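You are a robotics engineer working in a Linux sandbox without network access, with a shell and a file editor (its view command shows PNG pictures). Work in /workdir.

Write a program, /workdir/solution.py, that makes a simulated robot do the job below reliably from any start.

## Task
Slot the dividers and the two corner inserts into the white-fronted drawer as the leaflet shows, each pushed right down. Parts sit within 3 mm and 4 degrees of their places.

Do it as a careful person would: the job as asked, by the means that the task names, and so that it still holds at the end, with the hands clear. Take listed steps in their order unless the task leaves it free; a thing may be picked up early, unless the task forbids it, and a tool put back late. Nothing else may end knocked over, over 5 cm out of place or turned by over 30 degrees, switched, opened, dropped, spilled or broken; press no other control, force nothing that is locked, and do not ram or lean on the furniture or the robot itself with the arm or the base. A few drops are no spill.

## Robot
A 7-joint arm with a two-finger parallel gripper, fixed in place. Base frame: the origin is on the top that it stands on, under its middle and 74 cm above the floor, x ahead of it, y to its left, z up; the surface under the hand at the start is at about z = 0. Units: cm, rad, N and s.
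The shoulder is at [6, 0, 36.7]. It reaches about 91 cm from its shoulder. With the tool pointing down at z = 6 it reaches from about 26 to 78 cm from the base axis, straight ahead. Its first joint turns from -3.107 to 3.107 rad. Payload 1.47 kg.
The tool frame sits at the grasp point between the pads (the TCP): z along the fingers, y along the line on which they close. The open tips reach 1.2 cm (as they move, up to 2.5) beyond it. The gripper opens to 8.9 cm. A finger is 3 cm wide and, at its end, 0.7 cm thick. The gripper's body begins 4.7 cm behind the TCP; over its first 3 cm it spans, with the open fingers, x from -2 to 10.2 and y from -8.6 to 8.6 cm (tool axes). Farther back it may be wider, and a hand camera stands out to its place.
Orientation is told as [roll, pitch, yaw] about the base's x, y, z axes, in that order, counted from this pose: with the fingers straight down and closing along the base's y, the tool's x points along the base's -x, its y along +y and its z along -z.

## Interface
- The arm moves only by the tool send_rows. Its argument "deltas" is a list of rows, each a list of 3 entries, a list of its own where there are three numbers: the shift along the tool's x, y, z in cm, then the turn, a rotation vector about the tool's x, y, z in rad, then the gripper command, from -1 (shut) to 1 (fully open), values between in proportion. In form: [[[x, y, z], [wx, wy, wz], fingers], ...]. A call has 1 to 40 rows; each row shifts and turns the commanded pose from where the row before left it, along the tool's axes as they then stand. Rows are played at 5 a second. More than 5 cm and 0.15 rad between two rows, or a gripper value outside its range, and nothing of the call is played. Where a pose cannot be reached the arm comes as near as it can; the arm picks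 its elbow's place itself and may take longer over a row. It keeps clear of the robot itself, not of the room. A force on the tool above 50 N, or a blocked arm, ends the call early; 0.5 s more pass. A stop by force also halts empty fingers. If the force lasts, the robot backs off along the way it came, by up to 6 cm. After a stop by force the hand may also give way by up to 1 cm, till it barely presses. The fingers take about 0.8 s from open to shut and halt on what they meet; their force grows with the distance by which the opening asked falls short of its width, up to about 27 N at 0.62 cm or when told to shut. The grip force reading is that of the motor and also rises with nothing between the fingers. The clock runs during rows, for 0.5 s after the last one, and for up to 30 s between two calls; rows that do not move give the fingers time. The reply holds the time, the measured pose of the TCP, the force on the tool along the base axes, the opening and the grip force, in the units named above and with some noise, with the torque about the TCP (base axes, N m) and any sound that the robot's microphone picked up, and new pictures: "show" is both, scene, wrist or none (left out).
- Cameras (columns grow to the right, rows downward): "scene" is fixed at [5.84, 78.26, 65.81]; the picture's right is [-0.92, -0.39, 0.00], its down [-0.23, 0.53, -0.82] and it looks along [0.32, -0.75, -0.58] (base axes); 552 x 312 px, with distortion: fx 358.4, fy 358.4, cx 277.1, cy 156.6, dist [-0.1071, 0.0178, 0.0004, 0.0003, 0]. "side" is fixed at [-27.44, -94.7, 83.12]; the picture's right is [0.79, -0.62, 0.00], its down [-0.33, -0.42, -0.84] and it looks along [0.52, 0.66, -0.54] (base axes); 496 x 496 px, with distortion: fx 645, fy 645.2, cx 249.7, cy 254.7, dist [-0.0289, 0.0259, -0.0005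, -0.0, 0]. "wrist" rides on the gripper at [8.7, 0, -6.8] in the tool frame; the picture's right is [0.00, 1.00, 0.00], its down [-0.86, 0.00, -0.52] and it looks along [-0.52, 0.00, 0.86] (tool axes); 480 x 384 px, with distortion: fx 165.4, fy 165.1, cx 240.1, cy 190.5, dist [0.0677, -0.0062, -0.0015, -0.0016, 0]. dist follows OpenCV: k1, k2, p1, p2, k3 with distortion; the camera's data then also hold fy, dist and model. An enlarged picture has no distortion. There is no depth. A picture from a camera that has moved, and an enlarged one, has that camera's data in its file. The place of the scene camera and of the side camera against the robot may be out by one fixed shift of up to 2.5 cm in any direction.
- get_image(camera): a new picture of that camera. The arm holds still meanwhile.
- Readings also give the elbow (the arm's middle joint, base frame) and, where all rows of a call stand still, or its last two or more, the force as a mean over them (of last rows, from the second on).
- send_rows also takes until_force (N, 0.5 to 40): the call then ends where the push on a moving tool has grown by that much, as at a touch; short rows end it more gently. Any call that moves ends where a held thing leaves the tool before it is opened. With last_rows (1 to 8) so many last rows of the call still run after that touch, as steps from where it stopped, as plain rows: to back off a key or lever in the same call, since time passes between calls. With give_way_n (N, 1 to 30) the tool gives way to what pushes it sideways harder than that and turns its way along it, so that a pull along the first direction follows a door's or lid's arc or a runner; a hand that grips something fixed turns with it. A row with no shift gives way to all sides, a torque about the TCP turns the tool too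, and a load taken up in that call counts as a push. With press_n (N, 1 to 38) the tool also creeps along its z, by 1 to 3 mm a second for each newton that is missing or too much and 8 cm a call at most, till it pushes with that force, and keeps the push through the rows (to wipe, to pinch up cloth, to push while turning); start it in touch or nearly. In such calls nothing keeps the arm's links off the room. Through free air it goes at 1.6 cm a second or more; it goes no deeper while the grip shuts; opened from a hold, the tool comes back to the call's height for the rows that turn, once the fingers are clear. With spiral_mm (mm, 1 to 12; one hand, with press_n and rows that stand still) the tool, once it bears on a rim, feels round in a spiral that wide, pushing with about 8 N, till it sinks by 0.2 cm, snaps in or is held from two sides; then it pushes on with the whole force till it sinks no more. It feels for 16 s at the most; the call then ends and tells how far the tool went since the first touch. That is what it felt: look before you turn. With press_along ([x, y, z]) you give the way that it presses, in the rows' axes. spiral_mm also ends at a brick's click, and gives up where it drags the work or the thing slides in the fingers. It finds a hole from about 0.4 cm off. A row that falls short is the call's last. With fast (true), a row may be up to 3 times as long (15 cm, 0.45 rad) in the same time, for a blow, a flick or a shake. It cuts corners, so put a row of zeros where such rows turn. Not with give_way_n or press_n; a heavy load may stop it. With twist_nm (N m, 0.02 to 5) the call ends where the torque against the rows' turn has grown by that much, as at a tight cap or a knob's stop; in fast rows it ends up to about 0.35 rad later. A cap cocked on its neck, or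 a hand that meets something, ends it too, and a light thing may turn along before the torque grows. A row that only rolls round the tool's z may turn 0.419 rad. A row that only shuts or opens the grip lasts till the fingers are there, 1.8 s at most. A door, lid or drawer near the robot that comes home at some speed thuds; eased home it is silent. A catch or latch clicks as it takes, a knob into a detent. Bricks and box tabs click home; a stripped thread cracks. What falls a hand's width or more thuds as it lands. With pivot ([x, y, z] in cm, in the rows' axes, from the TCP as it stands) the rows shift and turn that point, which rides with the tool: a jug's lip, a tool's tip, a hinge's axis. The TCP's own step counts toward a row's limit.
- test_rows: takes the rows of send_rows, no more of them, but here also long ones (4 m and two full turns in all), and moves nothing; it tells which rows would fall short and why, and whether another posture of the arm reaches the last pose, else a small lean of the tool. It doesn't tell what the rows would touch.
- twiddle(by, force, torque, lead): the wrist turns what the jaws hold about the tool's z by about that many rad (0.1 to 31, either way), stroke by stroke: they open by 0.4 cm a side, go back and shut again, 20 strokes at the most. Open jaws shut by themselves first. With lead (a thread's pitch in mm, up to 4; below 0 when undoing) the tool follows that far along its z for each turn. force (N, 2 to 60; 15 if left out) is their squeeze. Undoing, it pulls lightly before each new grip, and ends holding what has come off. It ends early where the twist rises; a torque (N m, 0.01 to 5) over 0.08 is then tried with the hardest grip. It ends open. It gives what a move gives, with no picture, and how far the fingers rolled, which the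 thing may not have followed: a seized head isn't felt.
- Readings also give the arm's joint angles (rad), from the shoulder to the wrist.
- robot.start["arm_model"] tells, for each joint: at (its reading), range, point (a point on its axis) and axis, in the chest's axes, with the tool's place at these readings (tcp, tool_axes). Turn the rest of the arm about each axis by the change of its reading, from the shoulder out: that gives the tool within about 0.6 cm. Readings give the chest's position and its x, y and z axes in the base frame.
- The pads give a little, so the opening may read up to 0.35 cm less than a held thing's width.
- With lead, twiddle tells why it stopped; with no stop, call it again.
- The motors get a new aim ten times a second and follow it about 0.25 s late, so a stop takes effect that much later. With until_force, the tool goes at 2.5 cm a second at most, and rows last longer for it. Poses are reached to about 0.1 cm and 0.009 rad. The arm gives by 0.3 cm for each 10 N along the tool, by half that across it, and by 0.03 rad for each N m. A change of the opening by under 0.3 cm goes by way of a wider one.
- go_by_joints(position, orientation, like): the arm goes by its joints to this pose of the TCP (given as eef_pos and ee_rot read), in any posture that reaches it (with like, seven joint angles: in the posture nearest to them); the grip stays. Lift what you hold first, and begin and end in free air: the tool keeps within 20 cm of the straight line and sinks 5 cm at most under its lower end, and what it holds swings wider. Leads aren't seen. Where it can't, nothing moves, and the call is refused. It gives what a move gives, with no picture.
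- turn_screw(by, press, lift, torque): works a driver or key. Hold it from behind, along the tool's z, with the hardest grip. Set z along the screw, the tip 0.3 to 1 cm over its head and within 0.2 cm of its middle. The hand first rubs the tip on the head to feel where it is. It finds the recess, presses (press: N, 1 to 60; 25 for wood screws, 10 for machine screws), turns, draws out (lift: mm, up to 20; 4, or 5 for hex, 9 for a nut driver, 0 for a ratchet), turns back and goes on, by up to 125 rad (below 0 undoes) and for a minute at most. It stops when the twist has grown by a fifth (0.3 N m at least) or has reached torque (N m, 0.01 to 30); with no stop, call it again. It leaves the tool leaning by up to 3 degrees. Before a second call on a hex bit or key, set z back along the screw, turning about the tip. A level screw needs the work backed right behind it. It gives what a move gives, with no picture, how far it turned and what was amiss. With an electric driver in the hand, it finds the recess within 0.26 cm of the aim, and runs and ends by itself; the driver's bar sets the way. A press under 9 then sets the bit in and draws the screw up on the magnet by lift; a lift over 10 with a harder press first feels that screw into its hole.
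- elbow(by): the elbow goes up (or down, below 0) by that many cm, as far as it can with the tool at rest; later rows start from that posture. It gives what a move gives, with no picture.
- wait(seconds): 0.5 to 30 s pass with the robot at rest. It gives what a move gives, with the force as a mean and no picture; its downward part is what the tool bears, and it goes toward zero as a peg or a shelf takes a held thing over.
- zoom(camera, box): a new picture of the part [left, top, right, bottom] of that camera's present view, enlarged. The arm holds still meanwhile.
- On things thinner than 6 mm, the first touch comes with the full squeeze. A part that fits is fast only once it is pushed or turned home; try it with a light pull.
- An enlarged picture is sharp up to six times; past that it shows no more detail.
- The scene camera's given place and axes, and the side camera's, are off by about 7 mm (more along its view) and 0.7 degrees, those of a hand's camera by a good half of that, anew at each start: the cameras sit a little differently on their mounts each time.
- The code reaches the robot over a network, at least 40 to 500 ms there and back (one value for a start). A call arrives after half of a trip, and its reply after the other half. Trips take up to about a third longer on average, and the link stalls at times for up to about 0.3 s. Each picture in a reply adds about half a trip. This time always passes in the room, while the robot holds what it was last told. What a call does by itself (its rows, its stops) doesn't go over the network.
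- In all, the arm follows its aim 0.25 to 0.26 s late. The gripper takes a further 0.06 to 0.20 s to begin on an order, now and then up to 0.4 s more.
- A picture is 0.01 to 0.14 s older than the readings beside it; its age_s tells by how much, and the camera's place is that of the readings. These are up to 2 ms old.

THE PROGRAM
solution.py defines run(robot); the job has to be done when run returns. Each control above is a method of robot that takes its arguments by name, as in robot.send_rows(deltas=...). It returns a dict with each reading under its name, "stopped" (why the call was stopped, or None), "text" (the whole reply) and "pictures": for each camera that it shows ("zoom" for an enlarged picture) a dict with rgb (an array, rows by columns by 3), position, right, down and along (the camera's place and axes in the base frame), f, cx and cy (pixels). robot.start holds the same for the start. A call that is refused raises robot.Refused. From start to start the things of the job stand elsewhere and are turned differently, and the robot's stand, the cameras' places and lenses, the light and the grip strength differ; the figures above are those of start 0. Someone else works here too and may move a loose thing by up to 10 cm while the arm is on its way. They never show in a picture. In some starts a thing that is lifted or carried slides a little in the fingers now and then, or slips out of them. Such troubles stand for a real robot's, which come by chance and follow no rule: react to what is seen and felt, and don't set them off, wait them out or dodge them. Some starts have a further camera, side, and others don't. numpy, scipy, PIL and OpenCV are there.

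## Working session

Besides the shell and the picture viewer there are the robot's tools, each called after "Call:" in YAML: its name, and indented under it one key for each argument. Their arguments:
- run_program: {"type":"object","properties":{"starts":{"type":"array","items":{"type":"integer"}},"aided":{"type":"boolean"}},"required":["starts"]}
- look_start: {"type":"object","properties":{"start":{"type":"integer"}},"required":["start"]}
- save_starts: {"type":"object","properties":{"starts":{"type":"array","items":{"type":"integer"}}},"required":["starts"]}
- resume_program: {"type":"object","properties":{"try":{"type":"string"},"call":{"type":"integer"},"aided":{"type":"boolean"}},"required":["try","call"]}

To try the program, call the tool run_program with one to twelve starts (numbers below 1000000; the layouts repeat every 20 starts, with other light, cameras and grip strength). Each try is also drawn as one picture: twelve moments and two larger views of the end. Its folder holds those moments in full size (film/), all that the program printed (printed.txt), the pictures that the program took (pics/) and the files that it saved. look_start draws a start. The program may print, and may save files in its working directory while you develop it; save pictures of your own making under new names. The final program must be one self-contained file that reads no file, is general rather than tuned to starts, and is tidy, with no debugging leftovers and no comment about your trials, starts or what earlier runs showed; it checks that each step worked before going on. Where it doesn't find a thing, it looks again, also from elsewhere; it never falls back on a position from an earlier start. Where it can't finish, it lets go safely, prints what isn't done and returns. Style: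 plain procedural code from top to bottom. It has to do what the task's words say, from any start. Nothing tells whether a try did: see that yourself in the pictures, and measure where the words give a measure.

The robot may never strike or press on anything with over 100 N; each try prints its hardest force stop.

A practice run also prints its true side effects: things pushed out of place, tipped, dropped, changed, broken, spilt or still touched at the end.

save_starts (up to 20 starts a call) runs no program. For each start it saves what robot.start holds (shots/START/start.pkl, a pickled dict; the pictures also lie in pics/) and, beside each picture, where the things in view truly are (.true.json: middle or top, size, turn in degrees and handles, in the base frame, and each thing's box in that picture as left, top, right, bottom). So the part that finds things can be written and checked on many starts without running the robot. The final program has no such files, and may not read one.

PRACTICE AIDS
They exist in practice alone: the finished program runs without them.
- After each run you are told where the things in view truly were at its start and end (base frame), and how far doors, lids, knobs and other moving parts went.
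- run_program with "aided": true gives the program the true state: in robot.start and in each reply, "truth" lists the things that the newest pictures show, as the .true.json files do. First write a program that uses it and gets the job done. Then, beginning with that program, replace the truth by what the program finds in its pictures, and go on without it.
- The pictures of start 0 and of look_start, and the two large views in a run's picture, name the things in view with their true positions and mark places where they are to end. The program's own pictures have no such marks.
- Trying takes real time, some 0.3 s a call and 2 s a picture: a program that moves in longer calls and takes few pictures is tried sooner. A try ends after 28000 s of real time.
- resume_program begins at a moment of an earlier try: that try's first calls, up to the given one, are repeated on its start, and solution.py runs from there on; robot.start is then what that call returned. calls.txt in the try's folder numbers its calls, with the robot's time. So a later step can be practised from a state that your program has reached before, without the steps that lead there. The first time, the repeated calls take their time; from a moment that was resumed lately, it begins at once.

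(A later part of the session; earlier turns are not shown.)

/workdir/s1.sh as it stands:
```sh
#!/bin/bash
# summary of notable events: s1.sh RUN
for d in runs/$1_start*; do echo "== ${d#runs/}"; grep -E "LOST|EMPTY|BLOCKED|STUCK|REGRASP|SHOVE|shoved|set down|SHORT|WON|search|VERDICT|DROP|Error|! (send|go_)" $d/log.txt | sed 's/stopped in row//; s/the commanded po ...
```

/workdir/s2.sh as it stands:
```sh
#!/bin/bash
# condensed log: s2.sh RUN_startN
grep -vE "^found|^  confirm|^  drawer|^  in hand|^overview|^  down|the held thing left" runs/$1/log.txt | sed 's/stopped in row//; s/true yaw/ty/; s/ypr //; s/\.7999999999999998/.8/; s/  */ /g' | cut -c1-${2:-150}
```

Call:
run_program:
  starts: [33,34,35,36,37,38,39,40,41,42,43,44]
  aided: true

```text
start 33: the program ran to its end; ended at 707 s after 334 calls; force stops 0; side effects: none; picture: runs/022_start33/film.png
truly, at the start (base frame, cm): lengthwise divider middle [33.5, 14.8, 3.7], turned 0.0 degrees; lengthwise divider middle [33.5, 20.0, 3.7], turned 0.0 degrees; lengthwise divider middle [33.5, 25.2, 3.7], turned 0.0 degrees; long cross divider middle [33.5, -30.8, 3.7], turned 0.0 degrees; medium cross divider middle [26.7, -36.0, 3.7], turned 0.0 degrees; medium cross divider middle [26.7, -41.2, 3.7], turned 0.0 degrees; short cross divider middle [44.0, -36.0, 3.7], turned 0.0 degrees; short cross divider middle [44.0, -41.2, 3.7], turned 0.0 degrees; corner insert middle [45.8, 32.2, 4.0], turned 48.0 degrees; corner insert middle [38.7, -49.2, 4.0], turned -44.0 degrees; drawer leaflet middle [62.3, -7.5, 13.3], turned -89.0 degrees; maple drawer box middle [33.5, -8.0, 5.0], turned -90.0 degrees; drawer job board middle [33.5, -8.0, 1.0], turned -90.0 degrees
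truly, at the end (base frame, cm): lengthwise divider middle [34.3, -15.5, 4.5], turned 0.0 degrees; lengthwise divider middle [34.4, -7.9, 4.5], turned 0.0 degrees; lengthwise divider middle [34.3, -0.5, 4.5], turned 0.0 degrees; long cross divider middle [40.3, -8.0, 4.5], turned 90.0 degrees; medium cross divider middle [34.3, -1.0, 4.5], turned -90.0 degrees; medium cross divider middle [28.3, -15.0, 4.5], turned 90.0 degrees; short cross divider middle [28.3, 2.8, 4.5], turned -90.0 degrees; short cross divider middle [34.3, -18.8, 4.5], turned 90.0 degrees; corner insert middle [43.6, 3.4, 4.8], turned 90.0 degrees; corner insert middle [43.5, -19.3, 4.8], turned 90.0 degrees; maple drawer box middle [33.5, -8.0, 5.0], turned -90.0 degrees; drawer job board middle [33.5, -8.0, 1.0], turned -90.0 degrees; drawer leaflet middle [62.3, -7.5, 13.3], turned -89.0 degrees

start 34: the program ran to its end; ended at 1194 s after 572 calls; force stops 0; side effects: none; picture: runs/022_start34/film.png
truly, at the start (base frame, cm): lengthwise divider middle [33.5, 14.8, 3.7], turned 0.0 degrees; lengthwise divider middle [33.5, 20.0, 3.7], turned 0.0 degrees; lengthwise divider middle [33.5, 25.2, 3.7], turned 0.0 degrees; long cross divider middle [33.5, -30.8, 3.7], turned 0.0 degrees; medium cross divider middle [26.7, -36.0, 3.7], turned 0.0 degrees; medium cross divider middle [26.7, -41.2, 3.7], turned 0.0 degrees; short cross divider middle [44.0, -36.0, 3.7], turned 0.0 degrees; short cross divider middle [44.0, -41.2, 3.7], turned 0.0 degrees; corner insert middle [41.7, 30.9, 4.0], turned 85.0 degrees; corner insert middle [40.8, -50.0, 4.0], turned 12.0 degrees; maple drawer box middle [33.5, -8.0, 5.0], turned -90.0 degrees; drawer job board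 middle [33.5, -8.0, 1.0], turned -90.0 degrees; drawer leaflet middle [61.8, -8.0, 13.3], turned -90.0 degrees
truly, at the end (base frame, cm): lengthwise divider middle [34.3, -15.5, 4.5], turned 0.0 degrees; lengthwise divider middle [34.3, -8.0, 4.5], turned 0.0 degrees; lengthwise divider middle [34.3, -0.5, 4.5], turned 0.0 degrees; long cross divider middle [40.3, -8.0, 4.5], turned 90.0 degrees; medium cross divider middle [34.3, -1.0, 4.5], turned -90.0 degrees; medium cross divider middle [27.4, -33.4, 4.7], turned 90.0 degrees; short cross divider middle [44.0, -36.0, 3.7], turned 0.0 degrees; short cross divider middle [44.0, -41.2, 3.7], turned 0.0 degrees; corner insert middle [41.7, 30.9, 4.0], turned 85.0 degrees; corner insert middle [40.8, -50.0, 4.0], turned 12.0 degrees; maple drawer box middle [33.5, -8.0, 5.0], turned -90.0 degrees; drawer job board middle [33.5, -8.0, 1.0], turned -90.0 degrees; drawer leaflet middle [61.8, -8.0, 13.3], turned -90.0 degrees
Stopped: the medium part can't be found. Not fitted: medium, short, short, teal, white.

start 35: the program ran to its end; ended at 673 s after 306 calls; force stops 0; side effects: none; picture: runs/022_start35/film.png
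truly, at the start (base frame, cm): lengthwise divider middle [33.5, 14.8, 3.7], turned 0.0 degrees; lengthwise divider middle [33.5, 20.0, 3.7], turned 0.0 degrees; lengthwise divider middle [33.5, 25.2, 3.7], turned 0.0 degrees; long cross divider middle [33.5, -30.8, 3.7], turned 0.0 degrees; medium cross divider middle [26.7, -36.0, 3.7], turned 0.0 degrees; medium cross divider middle [26.7, -41.2, 3.7], turned 0.0 degrees; short cross divider middle [44.0, -36.0, 3.7], turned 0.0 degrees; short cross divider middle [44.0, -41.2, 3.7], turned 0.0 degrees; corner insert middle [37.0, 31.5, 4.0], turned 47.0 degrees; corner insert middle [38.5, -48.2, 4.0], turned 0.0 degrees; maple drawer box middle [33.5, -8.0, 5.0], turned -90.0 degrees; drawer job board middle [33.5, -8.0, 1.0], turned -90.0 degrees
truly, at the end (base frame, cm): lengthwise divider middle [34.3, -15.5, 4.5], turned 0.0 degrees; lengthwise divider middle [34.3, -8.0, 4.5], turned 0.0 degrees; lengthwise divider middle [34.3, -0.5, 4.5], turned 0.0 degrees; long cross divider middle [40.3, -8.0, 4.5], turned 90.0 degrees; medium cross divider middle [34.3, -1.0, 4.5], turned -90.0 degrees; medium cross divider middle [28.3, -15.1, 4.5], turned 90.0 degrees; short cross divider middle [28.3, 2.8, 4.5], turned -90.0 degrees; short cross divider middle [34.3, -18.8, 4.5], turned 90.0 degrees; corner insert middle [43.5, 3.5, 4.8], turned -91.0 degrees; corner insert middle [43.5, -19.4, 4.8], turned 90.0 degrees; maple drawer box middle [33.5, -8.0, 5.0], turned -90.0 degrees; drawer job board middle [33.5, -8.0, 1.0], turned -90.0 degrees; drawer leaflet middle [61.8, -8.0, 13.3], turned -90.0 degrees

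start 36: the program ran to its end; ended at 680 s after 317 calls; force stops 0; side effects: none; picture: runs/022_start36/film.png
truly, at the start (base frame, cm): lengthwise divider middle [33.5, 14.8, 3.7], turned 0.0 degrees; lengthwise divider middle [33.5, 20.0, 3.7], turned 0.0 degrees; lengthwise divider middle [33.5, 25.2, 3.7], turned 0.0 degrees; long cross divider middle [33.5, -30.8, 3.7], turned 0.0 degrees; medium cross divider middle [26.7, -36.0, 3.7], turned 0.0 degrees; medium cross divider middle [26.7, -41.2, 3.7], turned 0.0 degrees; short cross divider middle [44.0, -36.0, 3.7], turned 0.0 degrees; short cross divider middle [44.0, -41.2, 3.7], turned 0.0 degrees; corner insert middle [44.6, 31.6, 4.0], turned 131.0 degrees; corner insert middle [35.5, -49.2, 4.0], turned 17.0 degrees; maple drawer box middle [33.5, -8.0, 5.0], turned -90.0 degrees; drawer job board middle [33.5, -8.0, 1.0], turned -90.0 degrees; drawer leaflet middle [62.0, -8.0, 13.3], turned -91.0 degrees
truly, at the end (base frame, cm): lengthwise divider middle [34.4, -15.5, 4.5], turned 0.0 degrees; lengthwise divider middle [34.4, -8.0, 4.5], turned 0.0 degrees; lengthwise divider middle [34.4, -0.5, 4.5], turned 0.0 degrees; long cross divider middle [40.3, -8.0, 4.5], turned 90.0 degrees; medium cross divider middle [34.3, -1.0, 4.5], turned -90.0 degrees; medium cross divider middle [28.3, -15.0, 4.5], turned 90.0 degrees; short cross divider middle [28.4, 2.8, 4.5], turned -90.0 degrees; short cross divider middle [34.4, -18.8, 4.5], turned 90.0 degrees; corner insert middle [43.5, 3.5, 4.8], turned 89.0 degrees; corner insert middle [43.5, -19.4, 4.8], turned 90.0 degrees; maple drawer box middle [33.5, -8.0, 5.0], turned -90.0 degrees; drawer job board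 middle [33.5, -8.0, 1.0], turned -90.0 degrees; drawer leaflet middle [62.0, -8.0, 13.3], turned -91.0 degrees

start 37: the program ran to its end; ended at 807 s after 354 calls; force stops 0; side effects: none; picture: runs/022_start37/film.png
truly, at the start (base frame, cm): lengthwise divider middle [33.5, 9.8, 3.7], turned 0.0 degrees; lengthwise divider middle [33.5, 15.0, 3.7], turned 0.0 degrees; lengthwise divider middle [33.5, 20.2, 3.7], turned 0.0 degrees; long cross divider middle [33.5, -35.8, 3.7], turned 0.0 degrees; medium cross divider middle [26.7, -41.0, 3.7], turned 0.0 degrees; medium cross divider middle [26.7, -46.2, 3.7], turned 0.0 degrees; short cross divider middle [44.0, -41.0, 3.7], turned 0.0 degrees; short cross divider middle [44.0, -46.2, 3.7], turned 0.0 degrees; corner insert middle [38.5, 27.2, 4.0], turned 0.0 degrees; corner insert middle [38.5, -53.2, 4.0], turned 0.0 degrees; maple drawer box middle [33.5, -13.0, 5.0], turned -90.0 degrees; drawer job board middle [33.5, -13.0, 1.0], turned -90.0 degrees
truly, at the end (base frame, cm): lengthwise divider middle [34.4, -20.5, 4.5], turned 0.0 degrees; lengthwise divider middle [34.4, -13.0, 4.5], turned 0.0 degrees; lengthwise divider middle [34.3, -5.4, 4.5], turned 0.0 degrees; long cross divider middle [40.3, -13.0, 4.5], turned 90.0 degrees; medium cross divider middle [34.3, -6.0, 4.5], turned -90.0 degrees; medium cross divider middle [28.4, -20.0, 4.5], turned 90.0 degrees; short cross divider middle [28.3, -2.2, 4.5], turned -90.0 degrees; short cross divider middle [34.3, -23.8, 4.5], turned 90.0 degrees; corner insert middle [43.5, -1.7, 4.8], turned -90.0 degrees; corner insert middle [43.6, -24.5, 4.8], turned 90.0 degrees; maple drawer box middle [33.5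, -13.0, 5.0], turned -90.0 degrees; drawer job board middle [33.5, -13.0, 1.0], turned -90.0 degrees; drawer leaflet middle [61.8, -13.0, 13.3], turned -90.0 degrees

start 38: the program ran to its end; ended at 949 s after 405 calls; force stops 0; side effects: none; picture: runs/022_start38/film.png
truly, at the start (base frame, cm): lengthwise divider middle [33.5, 14.8, 3.7], turned 0.0 degrees; lengthwise divider middle [33.5, 20.0, 3.7], turned 0.0 degrees; lengthwise divider middle [33.5, 25.2, 3.7], turned 0.0 degrees; long cross divider middle [33.5, -30.8, 3.7], turned 0.0 degrees; medium cross divider middle [26.7, -36.0, 3.7], turned 0.0 degrees; medium cross divider middle [26.7, -41.2, 3.7], turned 0.0 degrees; short cross divider middle [44.0, -36.0, 3.7], turned 0.0 degrees; short cross divider middle [44.0, -41.2, 3.7], turned 0.0 degrees; corner insert middle [38.5, 32.2, 4.0], turned 0.0 degrees; corner insert middle [38.5, -48.2, 4.0], turned 0.0 degrees; crew t-shirt middle [23.0, 51.7, 4.6]; crew t-shirt middle [50.9, 55.3, 4.6]; washing tray middle [37.0, 53.5, 2.5], turned -90.0 degrees
truly, at the end (base frame, cm): lengthwise divider middle [34.4, -15.5, 4.5], turned 0.0 degrees; lengthwise divider middle [34.4, -8.0, 4.5], turned 0.0 degrees; lengthwise divider middle [34.3, -0.5, 4.5], turned 0.0 degrees; long cross divider middle [40.3, -8.0, 4.5], turned 90.0 degrees; medium cross divider middle [34.3, -1.0, 4.5], turned -90.0 degrees; medium cross divider middle [28.4, -15.1, 4.5], turned 90.0 degrees; short cross divider middle [28.3, 2.9, 4.5], turned -90.0 degrees; short cross divider middle [34.4, -18.8, 4.5], turned 90.0 degrees; corner insert middle [43.5, 3.6, 4.8], turned -90.0 degrees; corner insert middle [43.6, -19.3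, 4.8], turned 90.0 degrees; maple drawer box middle [33.5, -8.0, 5.0], turned -90.0 degrees; drawer job board middle [33.5, -8.0, 1.0], turned -90.0 degrees; drawer leaflet middle [61.8, -8.0, 13.3], turned -90.0 degrees

start 39: the program ran to its end; ended at 1378 s after 582 calls; force stops 0; side effects: none; picture: runs/022_start39/film.png
truly, at the start (base frame, cm): lengthwise divider middle [33.5, 4.8, 3.7], turned 0.0 degrees; lengthwise divider middle [33.5, 10.0, 3.7], turned 0.0 degrees; lengthwise divider middle [33.5, 15.2, 3.7], turned 0.0 degrees; long cross divider middle [33.5, -40.8, 3.7], turned 0.0 degrees; medium cross divider middle [26.7, -46.0, 3.7], turned 0.0 degrees; medium cross divider middle [26.7, -51.2, 3.7], turned 0.0 degrees; short cross divider middle [44.0, -46.0, 3.7], turned 0.0 degrees; short cross divider middle [44.0, -51.2, 3.7], turned 0.0 degrees; corner insert middle [37.9, 20.8, 4.0], turned -180.0 degrees; corner insert middle [38.5, -58.2, 4.0], turned 0.0 degrees; drawer leaflet middle [62.6, -19.2, 13.3], turned -89.0 degrees; maple drawer box middle [33.5, -18.0, 5.0], turned -90.0 degrees; drawer job board middle [33.5, -18.0, 1.0], turned -90.0 degrees
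truly, at the end (base frame, cm): lengthwise divider middle [34.3, -25.5, 4.5], turned 0.0 degrees; lengthwise divider middle [34.3, -18.0, 4.5], turned 0.0 degrees; lengthwise divider middle [34.3, -10.5, 4.5], turned 0.0 degrees; long cross divider middle [40.3, -18.0, 4.5], turned 90.0 degrees; medium cross divider middle [34.3, -11.0, 4.5], turned -90.0 degrees; medium cross divider middle [28.4, -25.1, 4.5], turned 90.0 degrees; short cross divider middle [28.3, -7.1, 4.5], turned -90.0 degrees; short cross divider middle [34.3, -28.8, 4.5], turned 90.0 degrees; corner insert middle [43.5, -6.5, 4.8], turned 89.0 degrees; corner insert middle [43.6, -29.5, 4.8], turned 90.0 degrees; maple drawer box middle [33.5, -18.0, 5.0], turned -90.0 degrees; drawer job board middle [33.5, -18.0, 1.0], turned -90.0 degrees; drawer leaflet middle [62.6, -19.2, 13.3], turned -89.0 degrees

start 40: the program ran to its end; ended at 1400 s after 659 calls; force stops 0; side effects: none; picture: runs/022_start40/film.png
truly, at the start (base frame, cm): lengthwise divider middle [33.5, 24.8, 3.7], turned 0.0 degrees; lengthwise divider middle [33.5, 30.0, 3.7], turned 0.0 degrees; lengthwise divider middle [33.5, 35.2, 3.7], turned 0.0 degrees; long cross divider middle [33.5, -20.8, 3.7], turned 0.0 degrees; medium cross divider middle [26.7, -26.0, 3.7], turned 0.0 degrees; medium cross divider middle [26.7, -31.2, 3.7], turned 0.0 degrees; short cross divider middle [44.0, -26.0, 3.7], turned 0.0 degrees; short cross divider middle [44.0, -31.2, 3.7], turned 0.0 degrees; corner insert middle [44.9, 40.7, 4.0], turned -102.0 degrees; corner insert middle [42.2, -37.8, 4.0], turned 118.0 degrees; drawer leaflet middle [61.8, 2.0, 13.3], turned -90.0 degrees; maple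 drawer box middle [33.4, 2.0, 5.0], turned -90.0 degrees; drawer job board middle [33.5, 2.0, 1.0], turned -90.0 degrees
truly, at the end (base frame, cm): lengthwise divider middle [34.4, -5.4, 4.5], turned 0.0 degrees; lengthwise divider middle [34.3, 2.0, 4.5], turned 0.0 degrees; lengthwise divider middle [34.3, 9.6, 4.5], turned 0.0 degrees; long cross divider middle [40.3, 2.0, 4.5], turned 90.0 degrees; medium cross divider middle [34.3, 9.0, 4.5], turned -90.0 degrees; medium cross divider middle [28.3, -5.0, 4.5], turned 90.0 degrees; short cross divider middle [28.3, 12.9, 4.5], turned -90.0 degrees; short cross divider middle [34.4, -8.7, 4.5], turned 90.0 degrees; corner insert middle [43.6, 13.3, 4.8], turned -90.0 degrees; corner insert middle [43.4, -9.2, 4.8], turned -90.0 degrees; maple drawer box middle [33.5, 2.0, 5.0], turned -90.0 degrees; drawer job board middle [33.5, 2.0, 1.0], turned -90.0 degrees; drawer leaflet middle [61.8, 2.0, 13.3], turned -90.0 degrees

start 41: the program ran to its end; ended at 1037 s after 443 calls; force stops 0; side effects: none; picture: runs/022_start41/film.png
truly, at the start (base frame, cm): lengthwise divider middle [33.5, 4.8, 3.7], turned 0.0 degrees; lengthwise divider middle [33.5, 10.0, 3.7], turned 0.0 degrees; lengthwise divider middle [33.5, 15.2, 3.7], turned 0.0 degrees; long cross divider middle [33.5, -40.8, 3.7], turned 0.0 degrees; medium cross divider middle [26.7, -46.0, 3.7], turned 0.0 degrees; medium cross divider middle [26.7, -51.2, 3.7], turned 0.0 degrees; short cross divider middle [44.0, -46.0, 3.7], turned 0.0 degrees; short cross divider middle [44.0, -51.2, 3.7], turned 0.0 degrees; corner insert middle [47.0, 21.6, 4.0], turned -124.0 degrees; corner insert middle [35.6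, -60.6, 4.0], turned 99.0 degrees; drawer leaflet middle [61.8, -18.0, 13.3], turned -90.0 degrees; maple drawer box middle [33.5, -18.0, 5.0], turned -90.0 degrees; drawer job board middle [33.5, -18.0, 1.0], turned -90.0 degrees
truly, at the end (base frame, cm): lengthwise divider middle [26.4, 6.9, 2.2], turned 0.0 degrees; lengthwise divider middle [33.5, 10.5, 3.6], turned 0.0 degrees; lengthwise divider middle [33.5, 15.2, 3.7], turned 0.0 degrees; long cross divider middle [33.5, -40.8, 3.7], turned 0.0 degrees; medium cross divider middle [26.7, -46.0, 3.7], turned 0.0 degrees; medium cross divider middle [26.7, -51.2, 3.7], turned 0.0 degrees; short cross divider middle [44.0, -46.0, 3.7], turned 0.0 degrees; short cross divider middle [44.0, -51.2, 3.7], turned 0.0 degrees; corner insert middle [47.0, 21.6, 4.0], turned -124.0 degrees; corner insert middle [35.6, -60.6, 4.0], turned 99.0 degrees; maple drawer box middle [33.5, -18.0, 5.0], turned -90.0 degrees; drawer job board middle [33.5, -18.0, 1.0], turned -90.0 degrees; drawer leaflet middle [61.8, -18.0, 13.3], turned -90.0 degrees
Stopped: dev limit. Not fitted: lengthwise, lengthwise, lengthwise, long, medium, medium, short, short, teal, white.

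start 42: the program ran to its end; ended at 770 s after 345 calls; force stops 0; side effects: none; picture: runs/022_start42/film.png
truly, at the start (base frame, cm): lengthwise divider middle [33.5, 24.8, 3.7], turned 0.0 degrees; lengthwise divider middle [33.5, 30.0, 3.7], turned 0.0 degrees; lengthwise divider middle [33.5, 35.2, 3.7], turned 0.0 degrees; long cross divider middle [33.5, -20.8, 3.7], turned 0.0 degrees; medium cross divider middle [26.7, -26.0, 3.7], turned 0.0 degrees; medium cross divider middle [26.7, -31.2, 3.7], turned 0.0 degrees; short cross divider middle [44.0, -26.0, 3.7], turned 0.0 degrees; short cross divider middle [44.0, -31.2, 3.7], turned 0.0 degrees; corner insert middle [38.5, 42.2, 4.0], turned 0.0 degrees; corner insert middle [41.2, -40.4, 4.0], turned -92.0 degrees; drawer leaflet middle [61.8, 0.4, 13.3], turned -90.0 degrees; maple drawer box middle [33.4, 2.0, 5.0], turned -90.0 degrees; drawer job board middle [33.5, 2.0, 1.0], turned -90.0 degrees
truly, at the end (base frame, cm): lengthwise divider middle [34.3, -5.5, 4.5], turned 0.0 degrees; lengthwise divider middle [34.4, 2.0, 4.5], turned 0.0 degrees; lengthwise divider middle [34.4, 9.5, 4.5], turned 0.0 degrees; long cross divider middle [40.3, 2.0, 4.5], turned 90.0 degrees; medium cross divider middle [34.4, 9.0, 4.5], turned -90.0 degrees; medium cross divider middle [28.4, -5.1, 4.5], turned 90.0 degrees; short cross divider middle [28.4, 12.8, 4.5], turned -89.0 degrees; short cross divider middle [34.4, -8.8, 4.5], turned 90.0 degrees; corner insert middle [43.6, 13.3, 4.8], turned -90.0 degrees; corner insert middle [43.5, -9.3, 4.8], turned -88.0 degrees; maple drawer box middle [33.5, 2.0, 5.0], turned -90.0 degrees; drawer job board middle [33.5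, 2.0, 1.0], turned -90.0 degrees; drawer leaflet middle [61.8, 0.4, 13.3], turned -90.0 degrees

start 43: the program ran to its end; ended at 641 s after 309 calls; force stops 0; side effects: none; picture: runs/022_start43/film.png
truly, at the start (base frame, cm): lengthwise divider middle [33.5, 9.8, 3.7], turned 0.0 degrees; lengthwise divider middle [33.5, 15.0, 3.7], turned 0.0 degrees; lengthwise divider middle [33.5, 20.2, 3.7], turned 0.0 degrees; long cross divider middle [33.5, -35.8, 3.7], turned 0.0 degrees; medium cross divider middle [26.7, -41.0, 3.7], turned 0.0 degrees; medium cross divider middle [26.7, -46.2, 3.7], turned 0.0 degrees; short cross divider middle [44.0, -41.0, 3.7], turned 0.0 degrees; short cross divider middle [44.0, -46.2, 3.7], turned 0.0 degrees; corner insert middle [38.3, 25.6, 4.0], turned 160.0 degrees; corner insert middle [41.2, -53.1, 4.0], turned -178.0 degrees; drawer leaflet middle [61.8, -13.0, 13.3], turned -90.0 degrees; maple drawer box middle [33.5, -13.0, 5.0], turned -90.0 degrees; drawer job board middle [33.5, -13.0, 1.0], turned -90.0 degrees
truly, at the end (base frame, cm): lengthwise divider middle [34.3, -20.5, 4.5], turned 0.0 degrees; lengthwise divider middle [34.4, -13.0, 4.5], turned 0.0 degrees; lengthwise divider middle [34.4, -5.5, 4.5], turned 0.0 degrees; long cross divider middle [40.3, -13.0, 4.5], turned 90.0 degrees; medium cross divider middle [34.3, -5.9, 4.5], turned -90.0 degrees; medium cross divider middle [28.3, -20.0, 4.5], turned 90.0 degrees; short cross divider middle [28.3, -2.2, 4.5], turned -90.0 degrees; short cross divider middle [34.3, -23.8, 4.5], turned 90.0 degrees; corner insert middle [43.4, -1.5, 4.8], turned 90.0 degrees; corner insert middle [43.6, -24.5, 4.8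], turned -90.0 degrees; maple drawer box middle [33.5, -13.0, 5.0], turned -90.0 degrees; drawer job board middle [33.5, -13.0, 1.0], turned -90.0 degrees; drawer leaflet middle [61.8, -13.0, 13.3], turned -90.0 degrees

start 44: the program ran to its end; ended at 681 s after 310 calls; force stops 0; side effects: none; picture: runs/022_start44/film.png
truly, at the start (base frame, cm): lengthwise divider middle [33.5, 19.8, 3.7], turned 0.0 degrees; lengthwise divider middle [33.5, 25.0, 3.7], turned 0.0 degrees; lengthwise divider middle [33.5, 30.2, 3.7], turned 0.0 degrees; long cross divider middle [33.5, -25.8, 3.7], turned 0.0 degrees; medium cross divider middle [26.7, -31.0, 3.7], turned 0.0 degrees; medium cross divider middle [26.7, -36.2, 3.7], turned 0.0 degrees; short cross divider middle [44.0, -31.0, 3.7], turned 0.0 degrees; short cross divider middle [44.0, -36.2, 3.7], turned 0.0 degrees; corner insert middle [38.5, 37.2, 4.0], turned 0.0 degrees; corner insert middle [38.5, -43.2, 4.0], turned 0.0 degrees; crew t-shirt middle [23.0, 56.7, 4.6]; washing tray middle [37.0, 58.5, 2.5], turned -90.0 degrees; crew t-shirt middle [50.9, 60.3, 4.6]; maple drawer box middle [33.5, -3.0, 5.0], turned -90.0 degrees
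truly, at the end (base frame, cm): lengthwise divider middle [34.3, -10.5, 4.5], turned 0.0 degrees; lengthwise divider middle [34.4, -2.9, 4.5], turned 0.0 degrees; lengthwise divider middle [34.4, 4.6, 4.5], turned 0.0 degrees; long cross divider middle [40.4, -3.0, 4.5], turned 90.0 degrees; medium cross divider middle [34.4, 4.0, 4.5], turned -90.0 degrees; medium cross divider middle [28.4, -10.0, 4.5], turned 90.0 degrees; short cross divider middle [28.4, 7.9, 4.5], turned -89.0 degrees; short cross divider middle [34.3, -13.8, 4.5], turned 90.0 degrees; corner insert middle [43.6, 8.5, 4.8], turned -90.0 degrees; corner insert middle [43.5, -14.3, 4.8], turned 90.0 degrees; maple drawer box middle [33.5, -3.0, 5.0], turned -90.0 degrees; drawer job board middle [33.5, -3.0, 1.0], turned -90.0 degrees; drawer leaflet middle [61.8, -3.0, 13.3], turned -90.0 degrees
```

```bash
cd /workdir && ./s1.sh 022 130 2 | grep -v "^$" | head -120
```

```text
== 022_start33
     ! send_rows 453.8 [28.34, 3.42, 8.46] F [0.5, 0.0, -0.2] op 0.61  8: the arm was blocked (arm near the robot's body); the [] 
     ! send_rows 454.7 [28.35, 3.41, 8.4] F [0.7, 0.5, -1.1] op 0.61  2: the arm was blocked (arm near the robot's body); the [] [
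VERDICT ok 707.2
== 022_start34
     ! send_rows 377.8 [27.7, -21.85, 15.77] F [0.3, -1.1, -0.3] op 0.02  27: the held thing left the tool; the commanded pose is 
  LOST 0.02 [27.7, -21.85, 15.77] 377.8
  search 0 0.09 0.0 at [ 43.  -54.8   8.2] ypr [138 -53 125] err [ 15.59 -21.37   3.52] true yaw 90 tilt 0 412.9
  search 1 0.16 0.0 at [ 39.7 -53.7  12.2] ypr [-28  57  66] err [ 12.33 -20.29   7.53] true yaw 90 tilt 0 522.9
  search 2 0.26 0.0 at [ 38.1 -51.7  15.1] ypr [-36  54  59] err [ 10.68 -18.31  10.41] true yaw 90 tilt 0 637.5
  search 3 0.09 0.0 at [ 38.1 -53.9  15.1] ypr [ -8  60 -97] err [ 10.68 -20.47  10.4 ] true yaw 90 tilt 0 753.5
  search 4 0.13 0.0 at [ 37.5 -52.2  16. ] ypr [-37  54  58] err [ 10.13 -18.78  11.31] true yaw 90 tilt 0 866.0
  search 5 0.18 0.0 at [ 39.7 -54.8  12.3] ypr [-10  59 -99] err [ 12.31 -21.45   7.61] true yaw 90 tilt 0 979.6
  search 6 0.13 0.0 at [ 39.5 -53.8  12.6] ypr [153 -57 113] err [ 12.12 -20.39   7.91] true yaw 90 tilt 0 1097.8
STUCK the medium part can't be found
VERDICT [('medium', (array([ 6.03, 14.06, -0.03]), 0)), ('short', (array([ 15.72, -38.79,  -0.83]), 0)), ('short', (array([  9.73,
== 022_start35
VERDICT ok 673.1
== 022_start36
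     ! send_rows 453.6 [28.39, 3.27, 8.61] F [-1.6, -0.6, -0.7] op 0.62  8: the arm was blocked (arm near the robot's body); the [
     ! send_rows 454.5 [28.38, 3.27, 8.6] F [-0.2, 0.7, -0.8] op 0.62  2: the arm was blocked (arm near the robot's body); the [] 
VERDICT ok 679.3
== 022_start37
     ! send_rows 474.1 [28.33, -1.68, 8.33] F [0.6, -0.4, -0.7] op 0.6  9: the arm was blocked (arm near the robot's body); the []
     ! send_rows 475.0 [28.34, -1.68, 8.32] F [-0.2, 0.0, -0.2] op 0.6  2: the arm was blocked (arm near the robot's body); the []
  EMPTY 0.0
  search 0 1.3 0.62 at [33.2 24.8  4.2] ypr [180   1  -1] err [-0.04  0.01  0.16] true yaw 0 tilt 0 640.2
  search 1 1.34 0.55 at [33.1 24.8  4.1] ypr [ 0 -1  1] err [-0.05  0.02  0.1 ] true yaw 0 tilt 0 695.9
VERDICT ok 806.8
== 022_start38
     ! send_rows 355.0 [31.76, -15.21, 15.78] F [-0.3, 0.2, -0.1] op 0.02  29: the held thing left the tool; the commanded pose is
  LOST 0.02 [31.76, -15.21, 15.78] 355.0
  search 0 0.95 0.67 at [ 32.3 -22.    8.2] ypr [-91  -5 -91] err [-0.09 -0.06  0.07] true yaw -91 tilt 90 397.9
  search 1 1.03 0.68 at [ 32.3 -21.9   8.2] ypr [-91  -5 -91] err [-0.08 -0.05  0.06] true yaw -91 tilt 90 455.9
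  REGRASP
  set down 0.24 0.57
  search 0 0.91 0.6 at [ 26.8 -36.1   3.7] ypr [180   0   0] err [-0.03 -0.07 -0.  ] true yaw 180 tilt 0 553.2
VERDICT ok 948.8
== 022_start39
     ! send_rows 205.7 [33.58, 1.47, 15.64] F [-0.1, 0.0, -0.4] op 0.01  11: the held thing left the tool; the commanded pose is [
  LOST 0.01 [33.58, 1.47, 15.64] 205.7
  search 0 0.96 0.86 at [33.5 12.3  2.5] ypr [-180    0   83] err [-0.01  0.01  0.14] true yaw 0 tilt 83 246.3
  search 1 0.78 0.71 at [33.5 12.3  2.6] ypr [180   0  83] err [-0.01  0.02  0.19] true yaw 0 tilt 83 312.5
  SHOVE push [33.36  7.33  4.46] 0.0 [0.  3.2 0. ]
  shoved [0.   0.29 0.  ] [0.2, -0.1, 0.4]
  search 0 0.89 0.75 at [33.7 12.2  2.3] ypr [  0   0 -89] err [-0.05 -0.02  0.12] true yaw 0 tilt 90 399.1
  SHOVE push [18.88 12.55  4.11] 0.0 [ 4.7 -0.   0. ]
  shoved [ 4.3 -0.   0. ] [-0.3, -0.8, 0.0]
  search 0 1.01 0.78 at [37.5 12.1  2.3] ypr [  0   0 -90] err [-0.04 -0.02  0.11] true yaw 0 tilt 90 490.7
  REGRASP
  set down 0.01 5.49
  search 0 1.04 0.78 at [37.4 -2.4  8.4] ypr [ 0  0 90] err [-0.02 -0.1   0.15] true yaw 180 tilt 90 601.5
  REGRASP
  set down -0.09 0.58
     ! send_rows 1218.0 [42.07, -59.49, 20.45] F [0.2, 0.3, 0.0] op 8.9  ['row 21 (row 21: the arm is stretched; short by 0.6 cm a
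  search 1 1.17 0.49 at [ 38.5 -58.3   4.1] ypr [-180    0    0] err [-0.02 -0.05  0.09] true yaw 0 tilt 0 1218.0
VERDICT ok 1378.1
== 022_start40
  BLOCKED [-0.06  0.05 -2.98]
  search 0 0.36 0.48 at [ 43.9 -31.2   3.7] ypr [0 0 0] err [-0.05  0.03  0.02] true yaw 0 tilt 0 501.1
  search 1 0.36 0.5 at [ 43.9 -31.2   3.7] ypr [0 0 0] err [-0.06  0.03  0.02] true yaw 0 tilt 0 546.2
  search 2 0.27 0.48 at [ 44.  -31.2   3.7] ypr [0 0 0] err [-0.03  0.03  0.02] true yaw 0 tilt 0 591.9
  search 3 0.4 0.46 at [ 44.  -31.2   3.7] ypr [0 0 0] err [-0.04  0.02  0.02] true yaw 0 tilt 0 704.4
  search 4 0.38 0.55 at [ 44.  -31.2   3.7] ypr [0 0 0] err [-0.03  0.02  0.02] true yaw 0 tilt 0 751.7
  REGRASP
  set down -0.02 0.59
  search 0 0.34 0.54 at [ 43.9 -31.1   3.7] ypr [0 0 0] err [-0.01 -0.04  0.02] true yaw 0 tilt 0 841.6
  search 1 0.39 0.51 at [ 43.9 -31.2   3.7] ypr [0 0 0] err [-0.01 -0.06  0.02] true yaw 0 tilt 0 963.5
  search 2 0.34 0.6 at [ 43.9 -31.1   3.7] ypr [0 0 0] err [-0.01 -0.03  0.02] true yaw 0 tilt 0 1012.8
  REGRASP
  set down 0.01 0.6
VERDICT ok 1400.2
== 022_start41
     ! send_rows 130.6 [33.61, 4.66, 15.59] F [0.9, 0.8, 1.1] op 0.02  8: the held thing left the tool; the commanded pose is  [] 
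  LOST 0.02 [33.61, 4.66, 15.59] 130.6
  search 0 0.99 0.7 at [33.4  7.1  2.3] ypr [180   0  90] err [-0.06  0.06  0.11] true yaw 0 tilt 90 166.4
  search 1 0.95 0.66 at [33.4  7.   2.3] ypr [-180    0   90] err [-0.07  0.03  0.12] true yaw 0 tilt 90 230.8
  SHOVE push [18.99  7.17  4.18] 0.0 [ 9.2 -0.   0. ]
     ! send_rows 275.8 [19.03, 7.22, 7.48] F [0.2, 1.1, 0.1] op 0.0  ["row 5 (row 5: the arm would meet the robot's body; short by
  shoved [0. 0. 0.] [0.2, 1.1, 0.1]
  search 0 0.93 0.62 at [33.4  7.   2.3] ypr [  0   0 -89] err [-0.06  0.03  0.12] true yaw 0 tilt 90 303.3
  SHOVE push [18.61  7.18  4.15] 0.0 [ 4.7 -0.   0. ]
  shoved [0. 0. 0.] [0.4, 0.0, -0.1]
  shoved [-7.3  0.   0. ] [0.6, -0.5, -0.4]
STUCK dev limit
VERDICT [('lengthwise', (array([-7.9 , 32.37, -2.31]), 90)), ('lengthwise', (array([-7.9 , 24.87, -2.31]), 90)), ('lengthwise', (a
== 022_start42
     ! send_rows 620.9 [38.72, 41.87, 16.65] F [0.3, -1.0, -0.4] op 0.0  21: the held thing left the tool; the commanded pose is [
  LOST 0.0 [38.72, 41.87, 16.65] 620.9
  search 0 1.27 0.51 at [38.5 42.3  4. ] ypr [-63   0   0] err [ 0.03 -0.08  0.  ] true yaw -63 tilt 0 648.2
VERDICT ok 769.1
== 022_start43
     ! send_rows 441.9 [28.37, -1.75, 9.63] F [-1.0, 0.9, 0.0] op 0.6  5: the arm was blocked (arm near the robot's body); the [] 
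     ! send_rows 442.9 [28.37, -1.74, 9.35] F [0.4, -0.2, 0.1] op 0.6  3: the arm was blocked (arm near the robot's body); the [] 
VERDICT ok 641.0
== 022_start44
VERDICT ok 680.8
```

```bash
cd /workdir && ./s2.sh 022_start41 170 | grep -v refused | head -70;  ./s2.sh 022_start34 170 | grep -v refused | tail -16
```

```text
drawer [ 34.3 -17.97 0.96] -0.015236697939469152 0.91
lengthwise 64.8
 hover 0.18 119.7 slant 0.0 grasp [0. 0. 2.05] 0.6 1.8 to [ 34.3 -25.47 4.51]
 LOST 0.02 [33.61, 4.66, 15.59] 130.6
lengthwise 130.6
 search 0 0.99 0.7 at [33.4 7.1 2.3] [180 0 90] err [-0.06 0.06 0.11] ty 0 tilt 90 166.4
 search 1 0.95 0.66 at [33.4 7. 2.3] [-180 0 90] err [-0.07 0.03 0.12] ty 0 tilt 90 230.8
 SHOVE push [18.99 7.17 4.18] 0.0 [ 9.2 -0. 0. ]
 ! send_rows 275.8 [19.03, 7.22, 7.48] F [0.2, 1.1, 0.1] op 0.0 ["row 5 (row 5: the arm would meet the robot's body; short by 0.3 cm and 0.0 rad)"] []
 shoved [0. 0. 0.] [0.2, 1.1, 0.1]
lengthwise 276.9
 search 0 0.93 0.62 at [33.4 7. 2.3] [ 0 0 -89] err [-0.06 0.03 0.12] ty 0 tilt 90 303.3
 SHOVE push [18.61 7.18 4.15] 0.0 [ 4.7 -0. 0. ]
 ! send_rows 338.4 [18.79, 7.15, 19.14] F [-0.5, 0.0, -0.5] op 0.0 ['row 15 (row 15: joint 2, 4 at its end (1 is at the shoulder); short by 0.9 cm and 0.0 rad)'] []
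 ! send_rows 339.3 [18.83, 7.21, 18.86] F [-0.3, -0.7, -0.4] op 0.0 ['row 1 (row 1: joint 2, 4 at its end (1 is at the shoulder); short by 1.6 cm and 0.0 rad)'] []
lengthwise 340.4
 search 0 0.94 0.68 at [33.4 7. 2.3] [ 0 0 -89] err [-0.06 0.05 0.13] ty 0 tilt 90 375.8
 SHOVE push [18.88 7.19 3.87] 0.0 [ 4.7 -0. 0. ]
 ! send_rows 410.9 [18.92, 7.21, 18.87] F [0.6, 0.0, -0.4] op 0.0 ['row 15 (row 15: joint 2, 4 at its end (1 is at the shoulder); short by 0.8 cm and 0.0 rad)'] []
 ! send_rows 411.7 [19.06, 7.2, 18.51] F [-0.5, 0.5, 0.2] op 0.0 ['row 1 (row 1: joint 2, 4 at its end (1 is at the shoulder); short by 1.4 cm and 0.0 rad)'] []
lengthwise 412.9
 search 0 0.93 0.71 at [33.4 7.1 2.3] [180 0 90] err [-0.06 0.06 0.11] ty 0 tilt 90 445.2
 SHOVE push [19.01 7.24 4. ] 0.0 [ 4.7 -0. 0. ]
 ! send_rows 480.5 [19.08, 7.32, 18.33] F [0.3, -0.1, -0.1] op 0.0 ['row 16 (row 16: joint 2, 4 at its end (1 is at the shoulder); short by 2.3 cm and 0.0 rad)'] []
 ! send_rows 481.3 [19.18, 7.39, 17.97] F [-0.2, 0.2, 0.8] op 0.0 ['row 1 (row 1: joint 2, 4 at its end (1 is at the shoulder); short by 1.5 cm and 0.0 rad)'] []
lengthwise 482.5
 search 0 0.95 0.66 at [33.4 7. 2.3] [-180 0 90] err [-0.05 0.03 0.11] ty 0 tilt 90 514.5
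 SHOVE push [18.85 7.38 4.05] 0.0 [ 6.2 -0. 0. ]
 ! send_rows 560.1 [18.87, 7.35, 7.19] F [0.4, 0.0, -0.1] op 0.0 ["row 8 (row 8: the arm would meet the robot's body; short by 0.3 cm and 0.0 rad)"] []
 shoved [0. 0. 0.] [0.4, 0.0, -0.1]
lengthwise 561.3
 search 0 0.96 0.61 at [33.4 7. 2.3] [ 0 0 -89] err [-0.05 0.03 0.12] ty 0 tilt 90 593.0
 SHOVE push [18.85 7.36 3.9 ] 0.0 [ 4.7 -0. 0. ]
 ! send_rows 637.4 [18.83, 7.32, 7.57] F [0.4, -0.5, 0.7] op 0.0 ["row 4 (row 4: the arm would meet the robot's body; short by 0.3 cm and 0.0 rad)"] []
 shoved [0. 0. 0.] [0.4, -0.5, 0.7]
lengthwise 638.6
 search 0 0.96 0.63 at [33.4 7. 2.3] [-180 0 89] err [-0.06 0.04 0.13] ty 0 tilt 90 668.3
 SHOVE push [18.6 7.17 3.93] 0.0 [ 4.7 -0. 0. ]
 ! send_rows 713.0 [18.59, 7.17, 7.63] F [0.4, -0.4, -0.3] op 0.0 ["row 4 (row 4: the arm would meet the robot's body; short by 0.3 cm and 0.0 rad)"] []
 shoved [0. 0. 0.] [0.4, -0.4, -0.3]
lengthwise 714.2
 search 0 0.95 0.61 at [33.4 7. 2.3] [ 0 0 -89] err [-0.07 0.03 0.12] ty 0 tilt 90 749.2
 SHOVE push [18.64 7.19 4.05] 0.0 [ 4.7 -0. 0. ]
 ! send_rows 783.0 [18.78, 7.3, 18.93] F [-0.3, 1.1, -0.3] op 0.01 ['row 15 (row 15: joint 2, 4 at its end (1 is at the shoulder); short by 0.8 cm and 0.0 rad)'] []
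 ! send_rows 783.9 [18.94, 7.31, 18.64] F [0.2, 0.0, -0.3] op 0.01 ['row 1 (row 1: joint 2, 4 at its end (1 is at the shoulder); short by 1.3 cm and 0.0 rad)'] []
lengthwise 785.0
 search 0 0.95 0.62 at [33.4 7. 2.3] [180 0 89] err [-0.08 0.05 0.13] ty 0 tilt 90 827.6
 SHOVE push [18.59 7.35 4.02] 2.0 [ 4.7 -0. 0. ]
 ! send_rows 861.7 [18.64, 7.5, 18.1] F [0.0, -0.3, 0.4] op 0.0 ['row 16 (row 16: joint 2, 4 at its end (1 is at the shoulder); short by 2.1 cm and 0.0 rad)'] []
 ! send_rows 862.5 [18.85, 7.53, 17.7] F [-0.5, 0.3, 0.2] op 0.0 ['row 1 (row 1: joint 2, 4 at its end (1 is at the shoulder); short by 1.6 cm and 0.0 rad)'] []
lengthwise 863.7
 search 0 0.95 0.55 at [33.4 7. 2.4] [ 0 0 -89] err [-0.06 0.05 0.17] ty 0 tilt 90 903.2
 SHOVE push [18.92 6.94 3.68] 9.0 [ 4.7 -0. 0. ]
 ! send_rows 936.9 [20.46, 6.51, 20.55] F [0.1, 0.4, 0.3] op 0.0 ['row 14 (row 14: joint 2, 4 at its end (1 is at the shoulder); short by 1.5 cm and 0.105 rad)'] []
 ! send_rows 937.7 [20.45, 6.48, 20.32] F [0.2, 1.4, 0.2] op 0.0 ['row 1 (row 1: joint 2, 4 at its end (1 is at the shoulder); short by 1.5 cm and 0.017 rad)'] []
lengthwise 938.8
 search 0 0.93 0.64 at [33.4 7. 2.3] [180 0 89] err [-0.05 0.04 0.14] ty 0 tilt 90 974.2
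 SHOVE push [48.05 7.22 4.02] 0.0 [-7.7 0. 0. ]
 shoved [-7.3 0. 0. ] [0.6, -0.5, -0.4]
lengthwise 1027.0
STUCK dev limit
VERDICT [('lengthwise', (array([-7.9 , 32.37, -2.31]), 90)), ('lengthwise', (array([-7.9 , 24.87, -2.31]), 90)), ('lengthwise', (array([-7.9 , 17.37, -2.31]), 90)), ('lon
end None
 entry 0 2.5 1.77 [0.01, 0.03, 0.04]
 pressed -0.05 340.8
medium 340.8
 hover 0.21 363.3 slant 0.0 grasp [1.9 0. 2.05] 0.6 1.8 to [ 28.27 -15.06 4.53]
 LOST 0.02 [27.7, -21.85, 15.77] 377.8
medium 377.8
 search 0 0.09 0.0 at [ 43. -54.8 8.2] [138 -53 125] err [ 15.59 -21.37 3.52] ty 90 tilt 0 412.9
 search 1 0.16 0.0 at [ 39.7 -53.7 12.2] [-28 57 66] err [ 12.33 -20.29 7.53] ty 90 tilt 0 522.9
 search 2 0.26 0.0 at [ 38.1 -51.7 15.1] [-36 54 59] err [ 10.68 -18.31 10.41] ty 90 tilt 0 637.5
 search 3 0.09 0.0 at [ 38.1 -53.9 15.1] [ -8 60 -97] err [ 10.68 -20.47 10.4 ] ty 90 tilt 0 753.5
 search 4 0.13 0.0 at [ 37.5 -52.2 16. ] [-37 54 58] err [ 10.13 -18.78 11.31] ty 90 tilt 0 866.0
 search 5 0.18 0.0 at [ 39.7 -54.8 12.3] [-10 59 -99] err [ 12.31 -21.45 7.61] ty 90 tilt 0 979.6
 search 6 0.13 0.0 at [ 39.5 -53.8 12.6] [153 -57 113] err [ 12.12 -20.39 7.91] ty 90 tilt 0 1097.8
STUCK the medium part can't be found
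VERDICT [('medium', (array([ 6.03, 14.06, -0.03]), 0)), ('short', (array([ 15.72, -38.79, -0.83]), 0)), ('short', (array([ 9.73, -17.18, -0.83]), 0)), ('teal', (array([ -
end None
```

```bash
cd /workdir && cat cases.py t28.py t37.py; ./s2.sh 022_start40 150 | sed -n '22,50p'; grep -A3 -B3 BLOCKED runs/022_start40/log.txt | cut -c1-160
```

```text
from dev import *
def cases_of(d):
    L=pickle.load(open(f'/workdir/runs/{d}/log.pkl','rb'));pics=[];out=[]
    for r in L:
        if r.get('pictures') and ('wrist' in r['pictures'] or 'zoom' in r['pictures']): pics.append(r)
        if r['call']=='case': out.append(dict(r,run=d,pics=pics[-8:],survey=pics[-16:-8]))
    return out
def views_of(c,key='pics'):
    out=[]
    for r in c[key]:
        p=dict(r['pictures'].get('wrist') or r['pictures']['zoom']);p['rgb']=cv2.imdecode(p['rgb'],1)
        out.append(make_view(p,r,c['mount']))
    return out
def job_of(c):
    job=dict(drawer=c['drawer'],board=c['board'],maple=c['maple'],mount=c['mount'],rng=np.random.default_rng(0),parts=[dict(p,shape=SHAPES[p['kind']]) for p in c['parts']])
    return job,job['parts'][c['index']]
def build():
    C=[c for s in (21,32,24,27) for c in cases_of(f'017_start{s}')]
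    print(len(C));pickle.dump(C,open('cases017.pkl','wb'))
    for t in things(C[0]['pics'][0])[:3]: print(t)
def truth_of(c):
    job,part=job_of(c);k='cup' if part['shape']['cup'] else part['kind']
    K=dict(KIND,**{'corner insert':'cup'})
    seen=[]
    for r in c['pics'][::-1]+c['survey'][::-1][:0]:
        for t in things(r):
            if K.get(t['name'])==k and all(np.linalg.norm(np.array(t['centre'])-s['centre'])>0.3 for s in seen): seen.append(t)
    others=[p['pose'][:3,3] for p in job['parts'] if p is not part and p['pose'] is not None and (p['kind']==k or k=='cup' and p['shape']['cup'])]
    return [t for t in seen if all(np.linalg.norm(np.array(t['centre'])-o)>0.9 for o in others)]
from cases import *
C=pickle.load(open('cases017.pkl','rb'))
rows=[]
for i in map(int,sys.argv[1:]):
    c=C[i];V=views_of(c);job,part=job_of(c)
    ims=[]
    for v in (V[0],V[5]):
        ims.append(canvas(v,1)[:,:])
        o=colour_odds(v,job['maple'])[part['shape']['colour']]
        ims.append(cv2.cvtColor(cv2.resize(((o+1.5)*100).astype(np.uint8),None,fx=2,fy=2),cv2.COLOR_GRAY2BGR))
    rows.append(np.hstack(ims))
cv2.imwrite('v/a.png',cv2.resize(np.vstack(rows),None,fx=0.8,fy=0.8,interpolation=cv2.INTER_AREA))
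# identify on logged cases: t37.py name part/nparts
from cases import *
name=sys.argv[1];C=pickle.load(open(name+'.pkl','rb'));TT=pickle.load(open(name+'_true.pkl','rb'))
k,n=map(int,sys.argv[2].split('/'));only=list(map(int,sys.argv[3:]));seen={}
for i,c in enumerate(C):
    if not TT[i] or (only and i not in only): continue
    sp=np.mean([r['eef_pos'] for r in c['pics']],0);key=(c['run'],TT[i][0].tobytes())
    if not only and (np.linalg.norm(sp[:2]-TT[i][0][:2,3])>14 or key in seen or (name=='cases017' and 108<i<121)): continue
    seen[key]=1
    if len(seen)%n!=k: continue
    job,part=job_of(c);V=views_of(c);t0=time.time()
    T,share,score=identify(job,part,V[::2],V[1::2])
    tr=min(TT[i],key=lambda U:np.linalg.norm((U-T)[:3,3]));d=np.linalg.norm((tr-T)[:3,3]);a=np.degrees(np.arccos(min(1,tr[:3,2]@T[:3,2])))
    print('ok ' if d<0.45 and a<8 else 'BAD',i,part['kind'],'share %.2f score %.2f d %.1f a %d'%(share,score,d,a),'off %.0f'%np.linalg.norm(sp[:2]-tr[:2,3]),'t %.0f'%(time.time()-t0),flush=True)
medium 355.9
 hover 0.46 373.3 slant 0.0 grasp [1.9 0. 2.05] 0.6 1.8 to [28.28 -5.03 4.52]
 entry 0 2.5 1.74 [0.03, -0.03, 0.01]
 pressed -0.05 406.8
short 406.8
 hover 0.41 421.4 slant 0.0 grasp [-0.5 0. 2.05] 0.6 1.8 to [28.26 12.84 4.52]
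 entry 0 5 1.79 [0.05, 0.0, 0.04]
 pressed -0.06 457.6
short 457.6
 hover 0.11 472.2 slant 0.0 grasp [-0.5 0. 2.05] 0.6 1.8 to [34.33 -8.8 4.52]
 BLOCKED [-0.06 0.05 -2.98]
short 477.4
 search 0 0.36 0.48 at [ 43.9 -31.2 3.7] [0 0 0] err [-0.05 0.03 0.02] ty 0 tilt 0 501.1
 search 1 0.36 0.5 at [ 43.9 -31.2 3.7] [0 0 0] err [-0.06 0.03 0.02] ty 0 tilt 0 546.2
 search 2 0.27 0.48 at [ 44. -31.2 3.7] [0 0 0] err [-0.03 0.03 0.02] ty 0 tilt 0 591.9
 search 3 0.4 0.46 at [ 44. -31.2 3.7] [0 0 0] err [-0.04 0.02 0.02] ty 0 tilt 0 704.4
 search 4 0.38 0.55 at [ 44. -31.2 3.7] [0 0 0] err [-0.03 0.02 0.02] ty 0 tilt 0 751.7
 REGRASP
 hover 0.1 790.2 slant 0.0 grasp [ 0.94 -0. 2.28] 0.6 3.4 to [ 43.97 -31.16 3.72]
 set down -0.02 0.59
short 813.5
 search 0 0.34 0.54 at [ 43.9 -31.1 3.7] [0 0 0] err [-0.01 -0.04 0.02] ty 0 tilt 0 841.6
 search 1 0.39 0.51 at [ 43.9 -31.2 3.7] [0 0 0] err [-0.01 -0.06 0.02] ty 0 tilt 0 963.5
 search 2 0.34 0.6 at [ 43.9 -31.1 3.7] [0 0 0] err [-0.01 -0.03 0.02] ty 0 tilt 0 1012.8
 REGRASP
 hover 0.07 1049.3 slant 0.0 grasp [1.1 0. 2.34] 0.6 3.4 to [ 43.97 -31.16 3.72]
 set down 0.01 0.6
short 1072.5
 search 0 0.35 0.53 at [ 44. -31.2 3.7] [0 0 0] err [-0.08 0.02 0.02] ty 0 tilt 0 1097.1
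  confirm 1 0.44 0.72 at [ 44.  -31.2   3.7] ypr [0 0 0] err [-0.01  0.02  0.02] true yaw 0 tilt 0
  hover 0.11 472.2 slant 0.0 grasp [-0.5   0.    2.05] 0.6 1.7999999999999998 to [34.33 -8.8   4.52]
  confirm 2 0.13 0.69 at [ 44.  -31.2   3.7] ypr [0 0 0] err [0.   0.03 0.02] true yaw 0 tilt 0
  BLOCKED [-0.06  0.05 -2.98]
short 477.4
  search 0 0.36 0.48 at [ 43.9 -31.2   3.7] ypr [0 0 0] err [-0.05  0.03  0.02] true yaw 0 tilt 0 501.1
  search 1 0.36 0.5 at [ 43.9 -31.2   3.7] ypr [0 0 0] err [-0.06  0.03  0.02] true yaw 0 tilt 0 546.2
```

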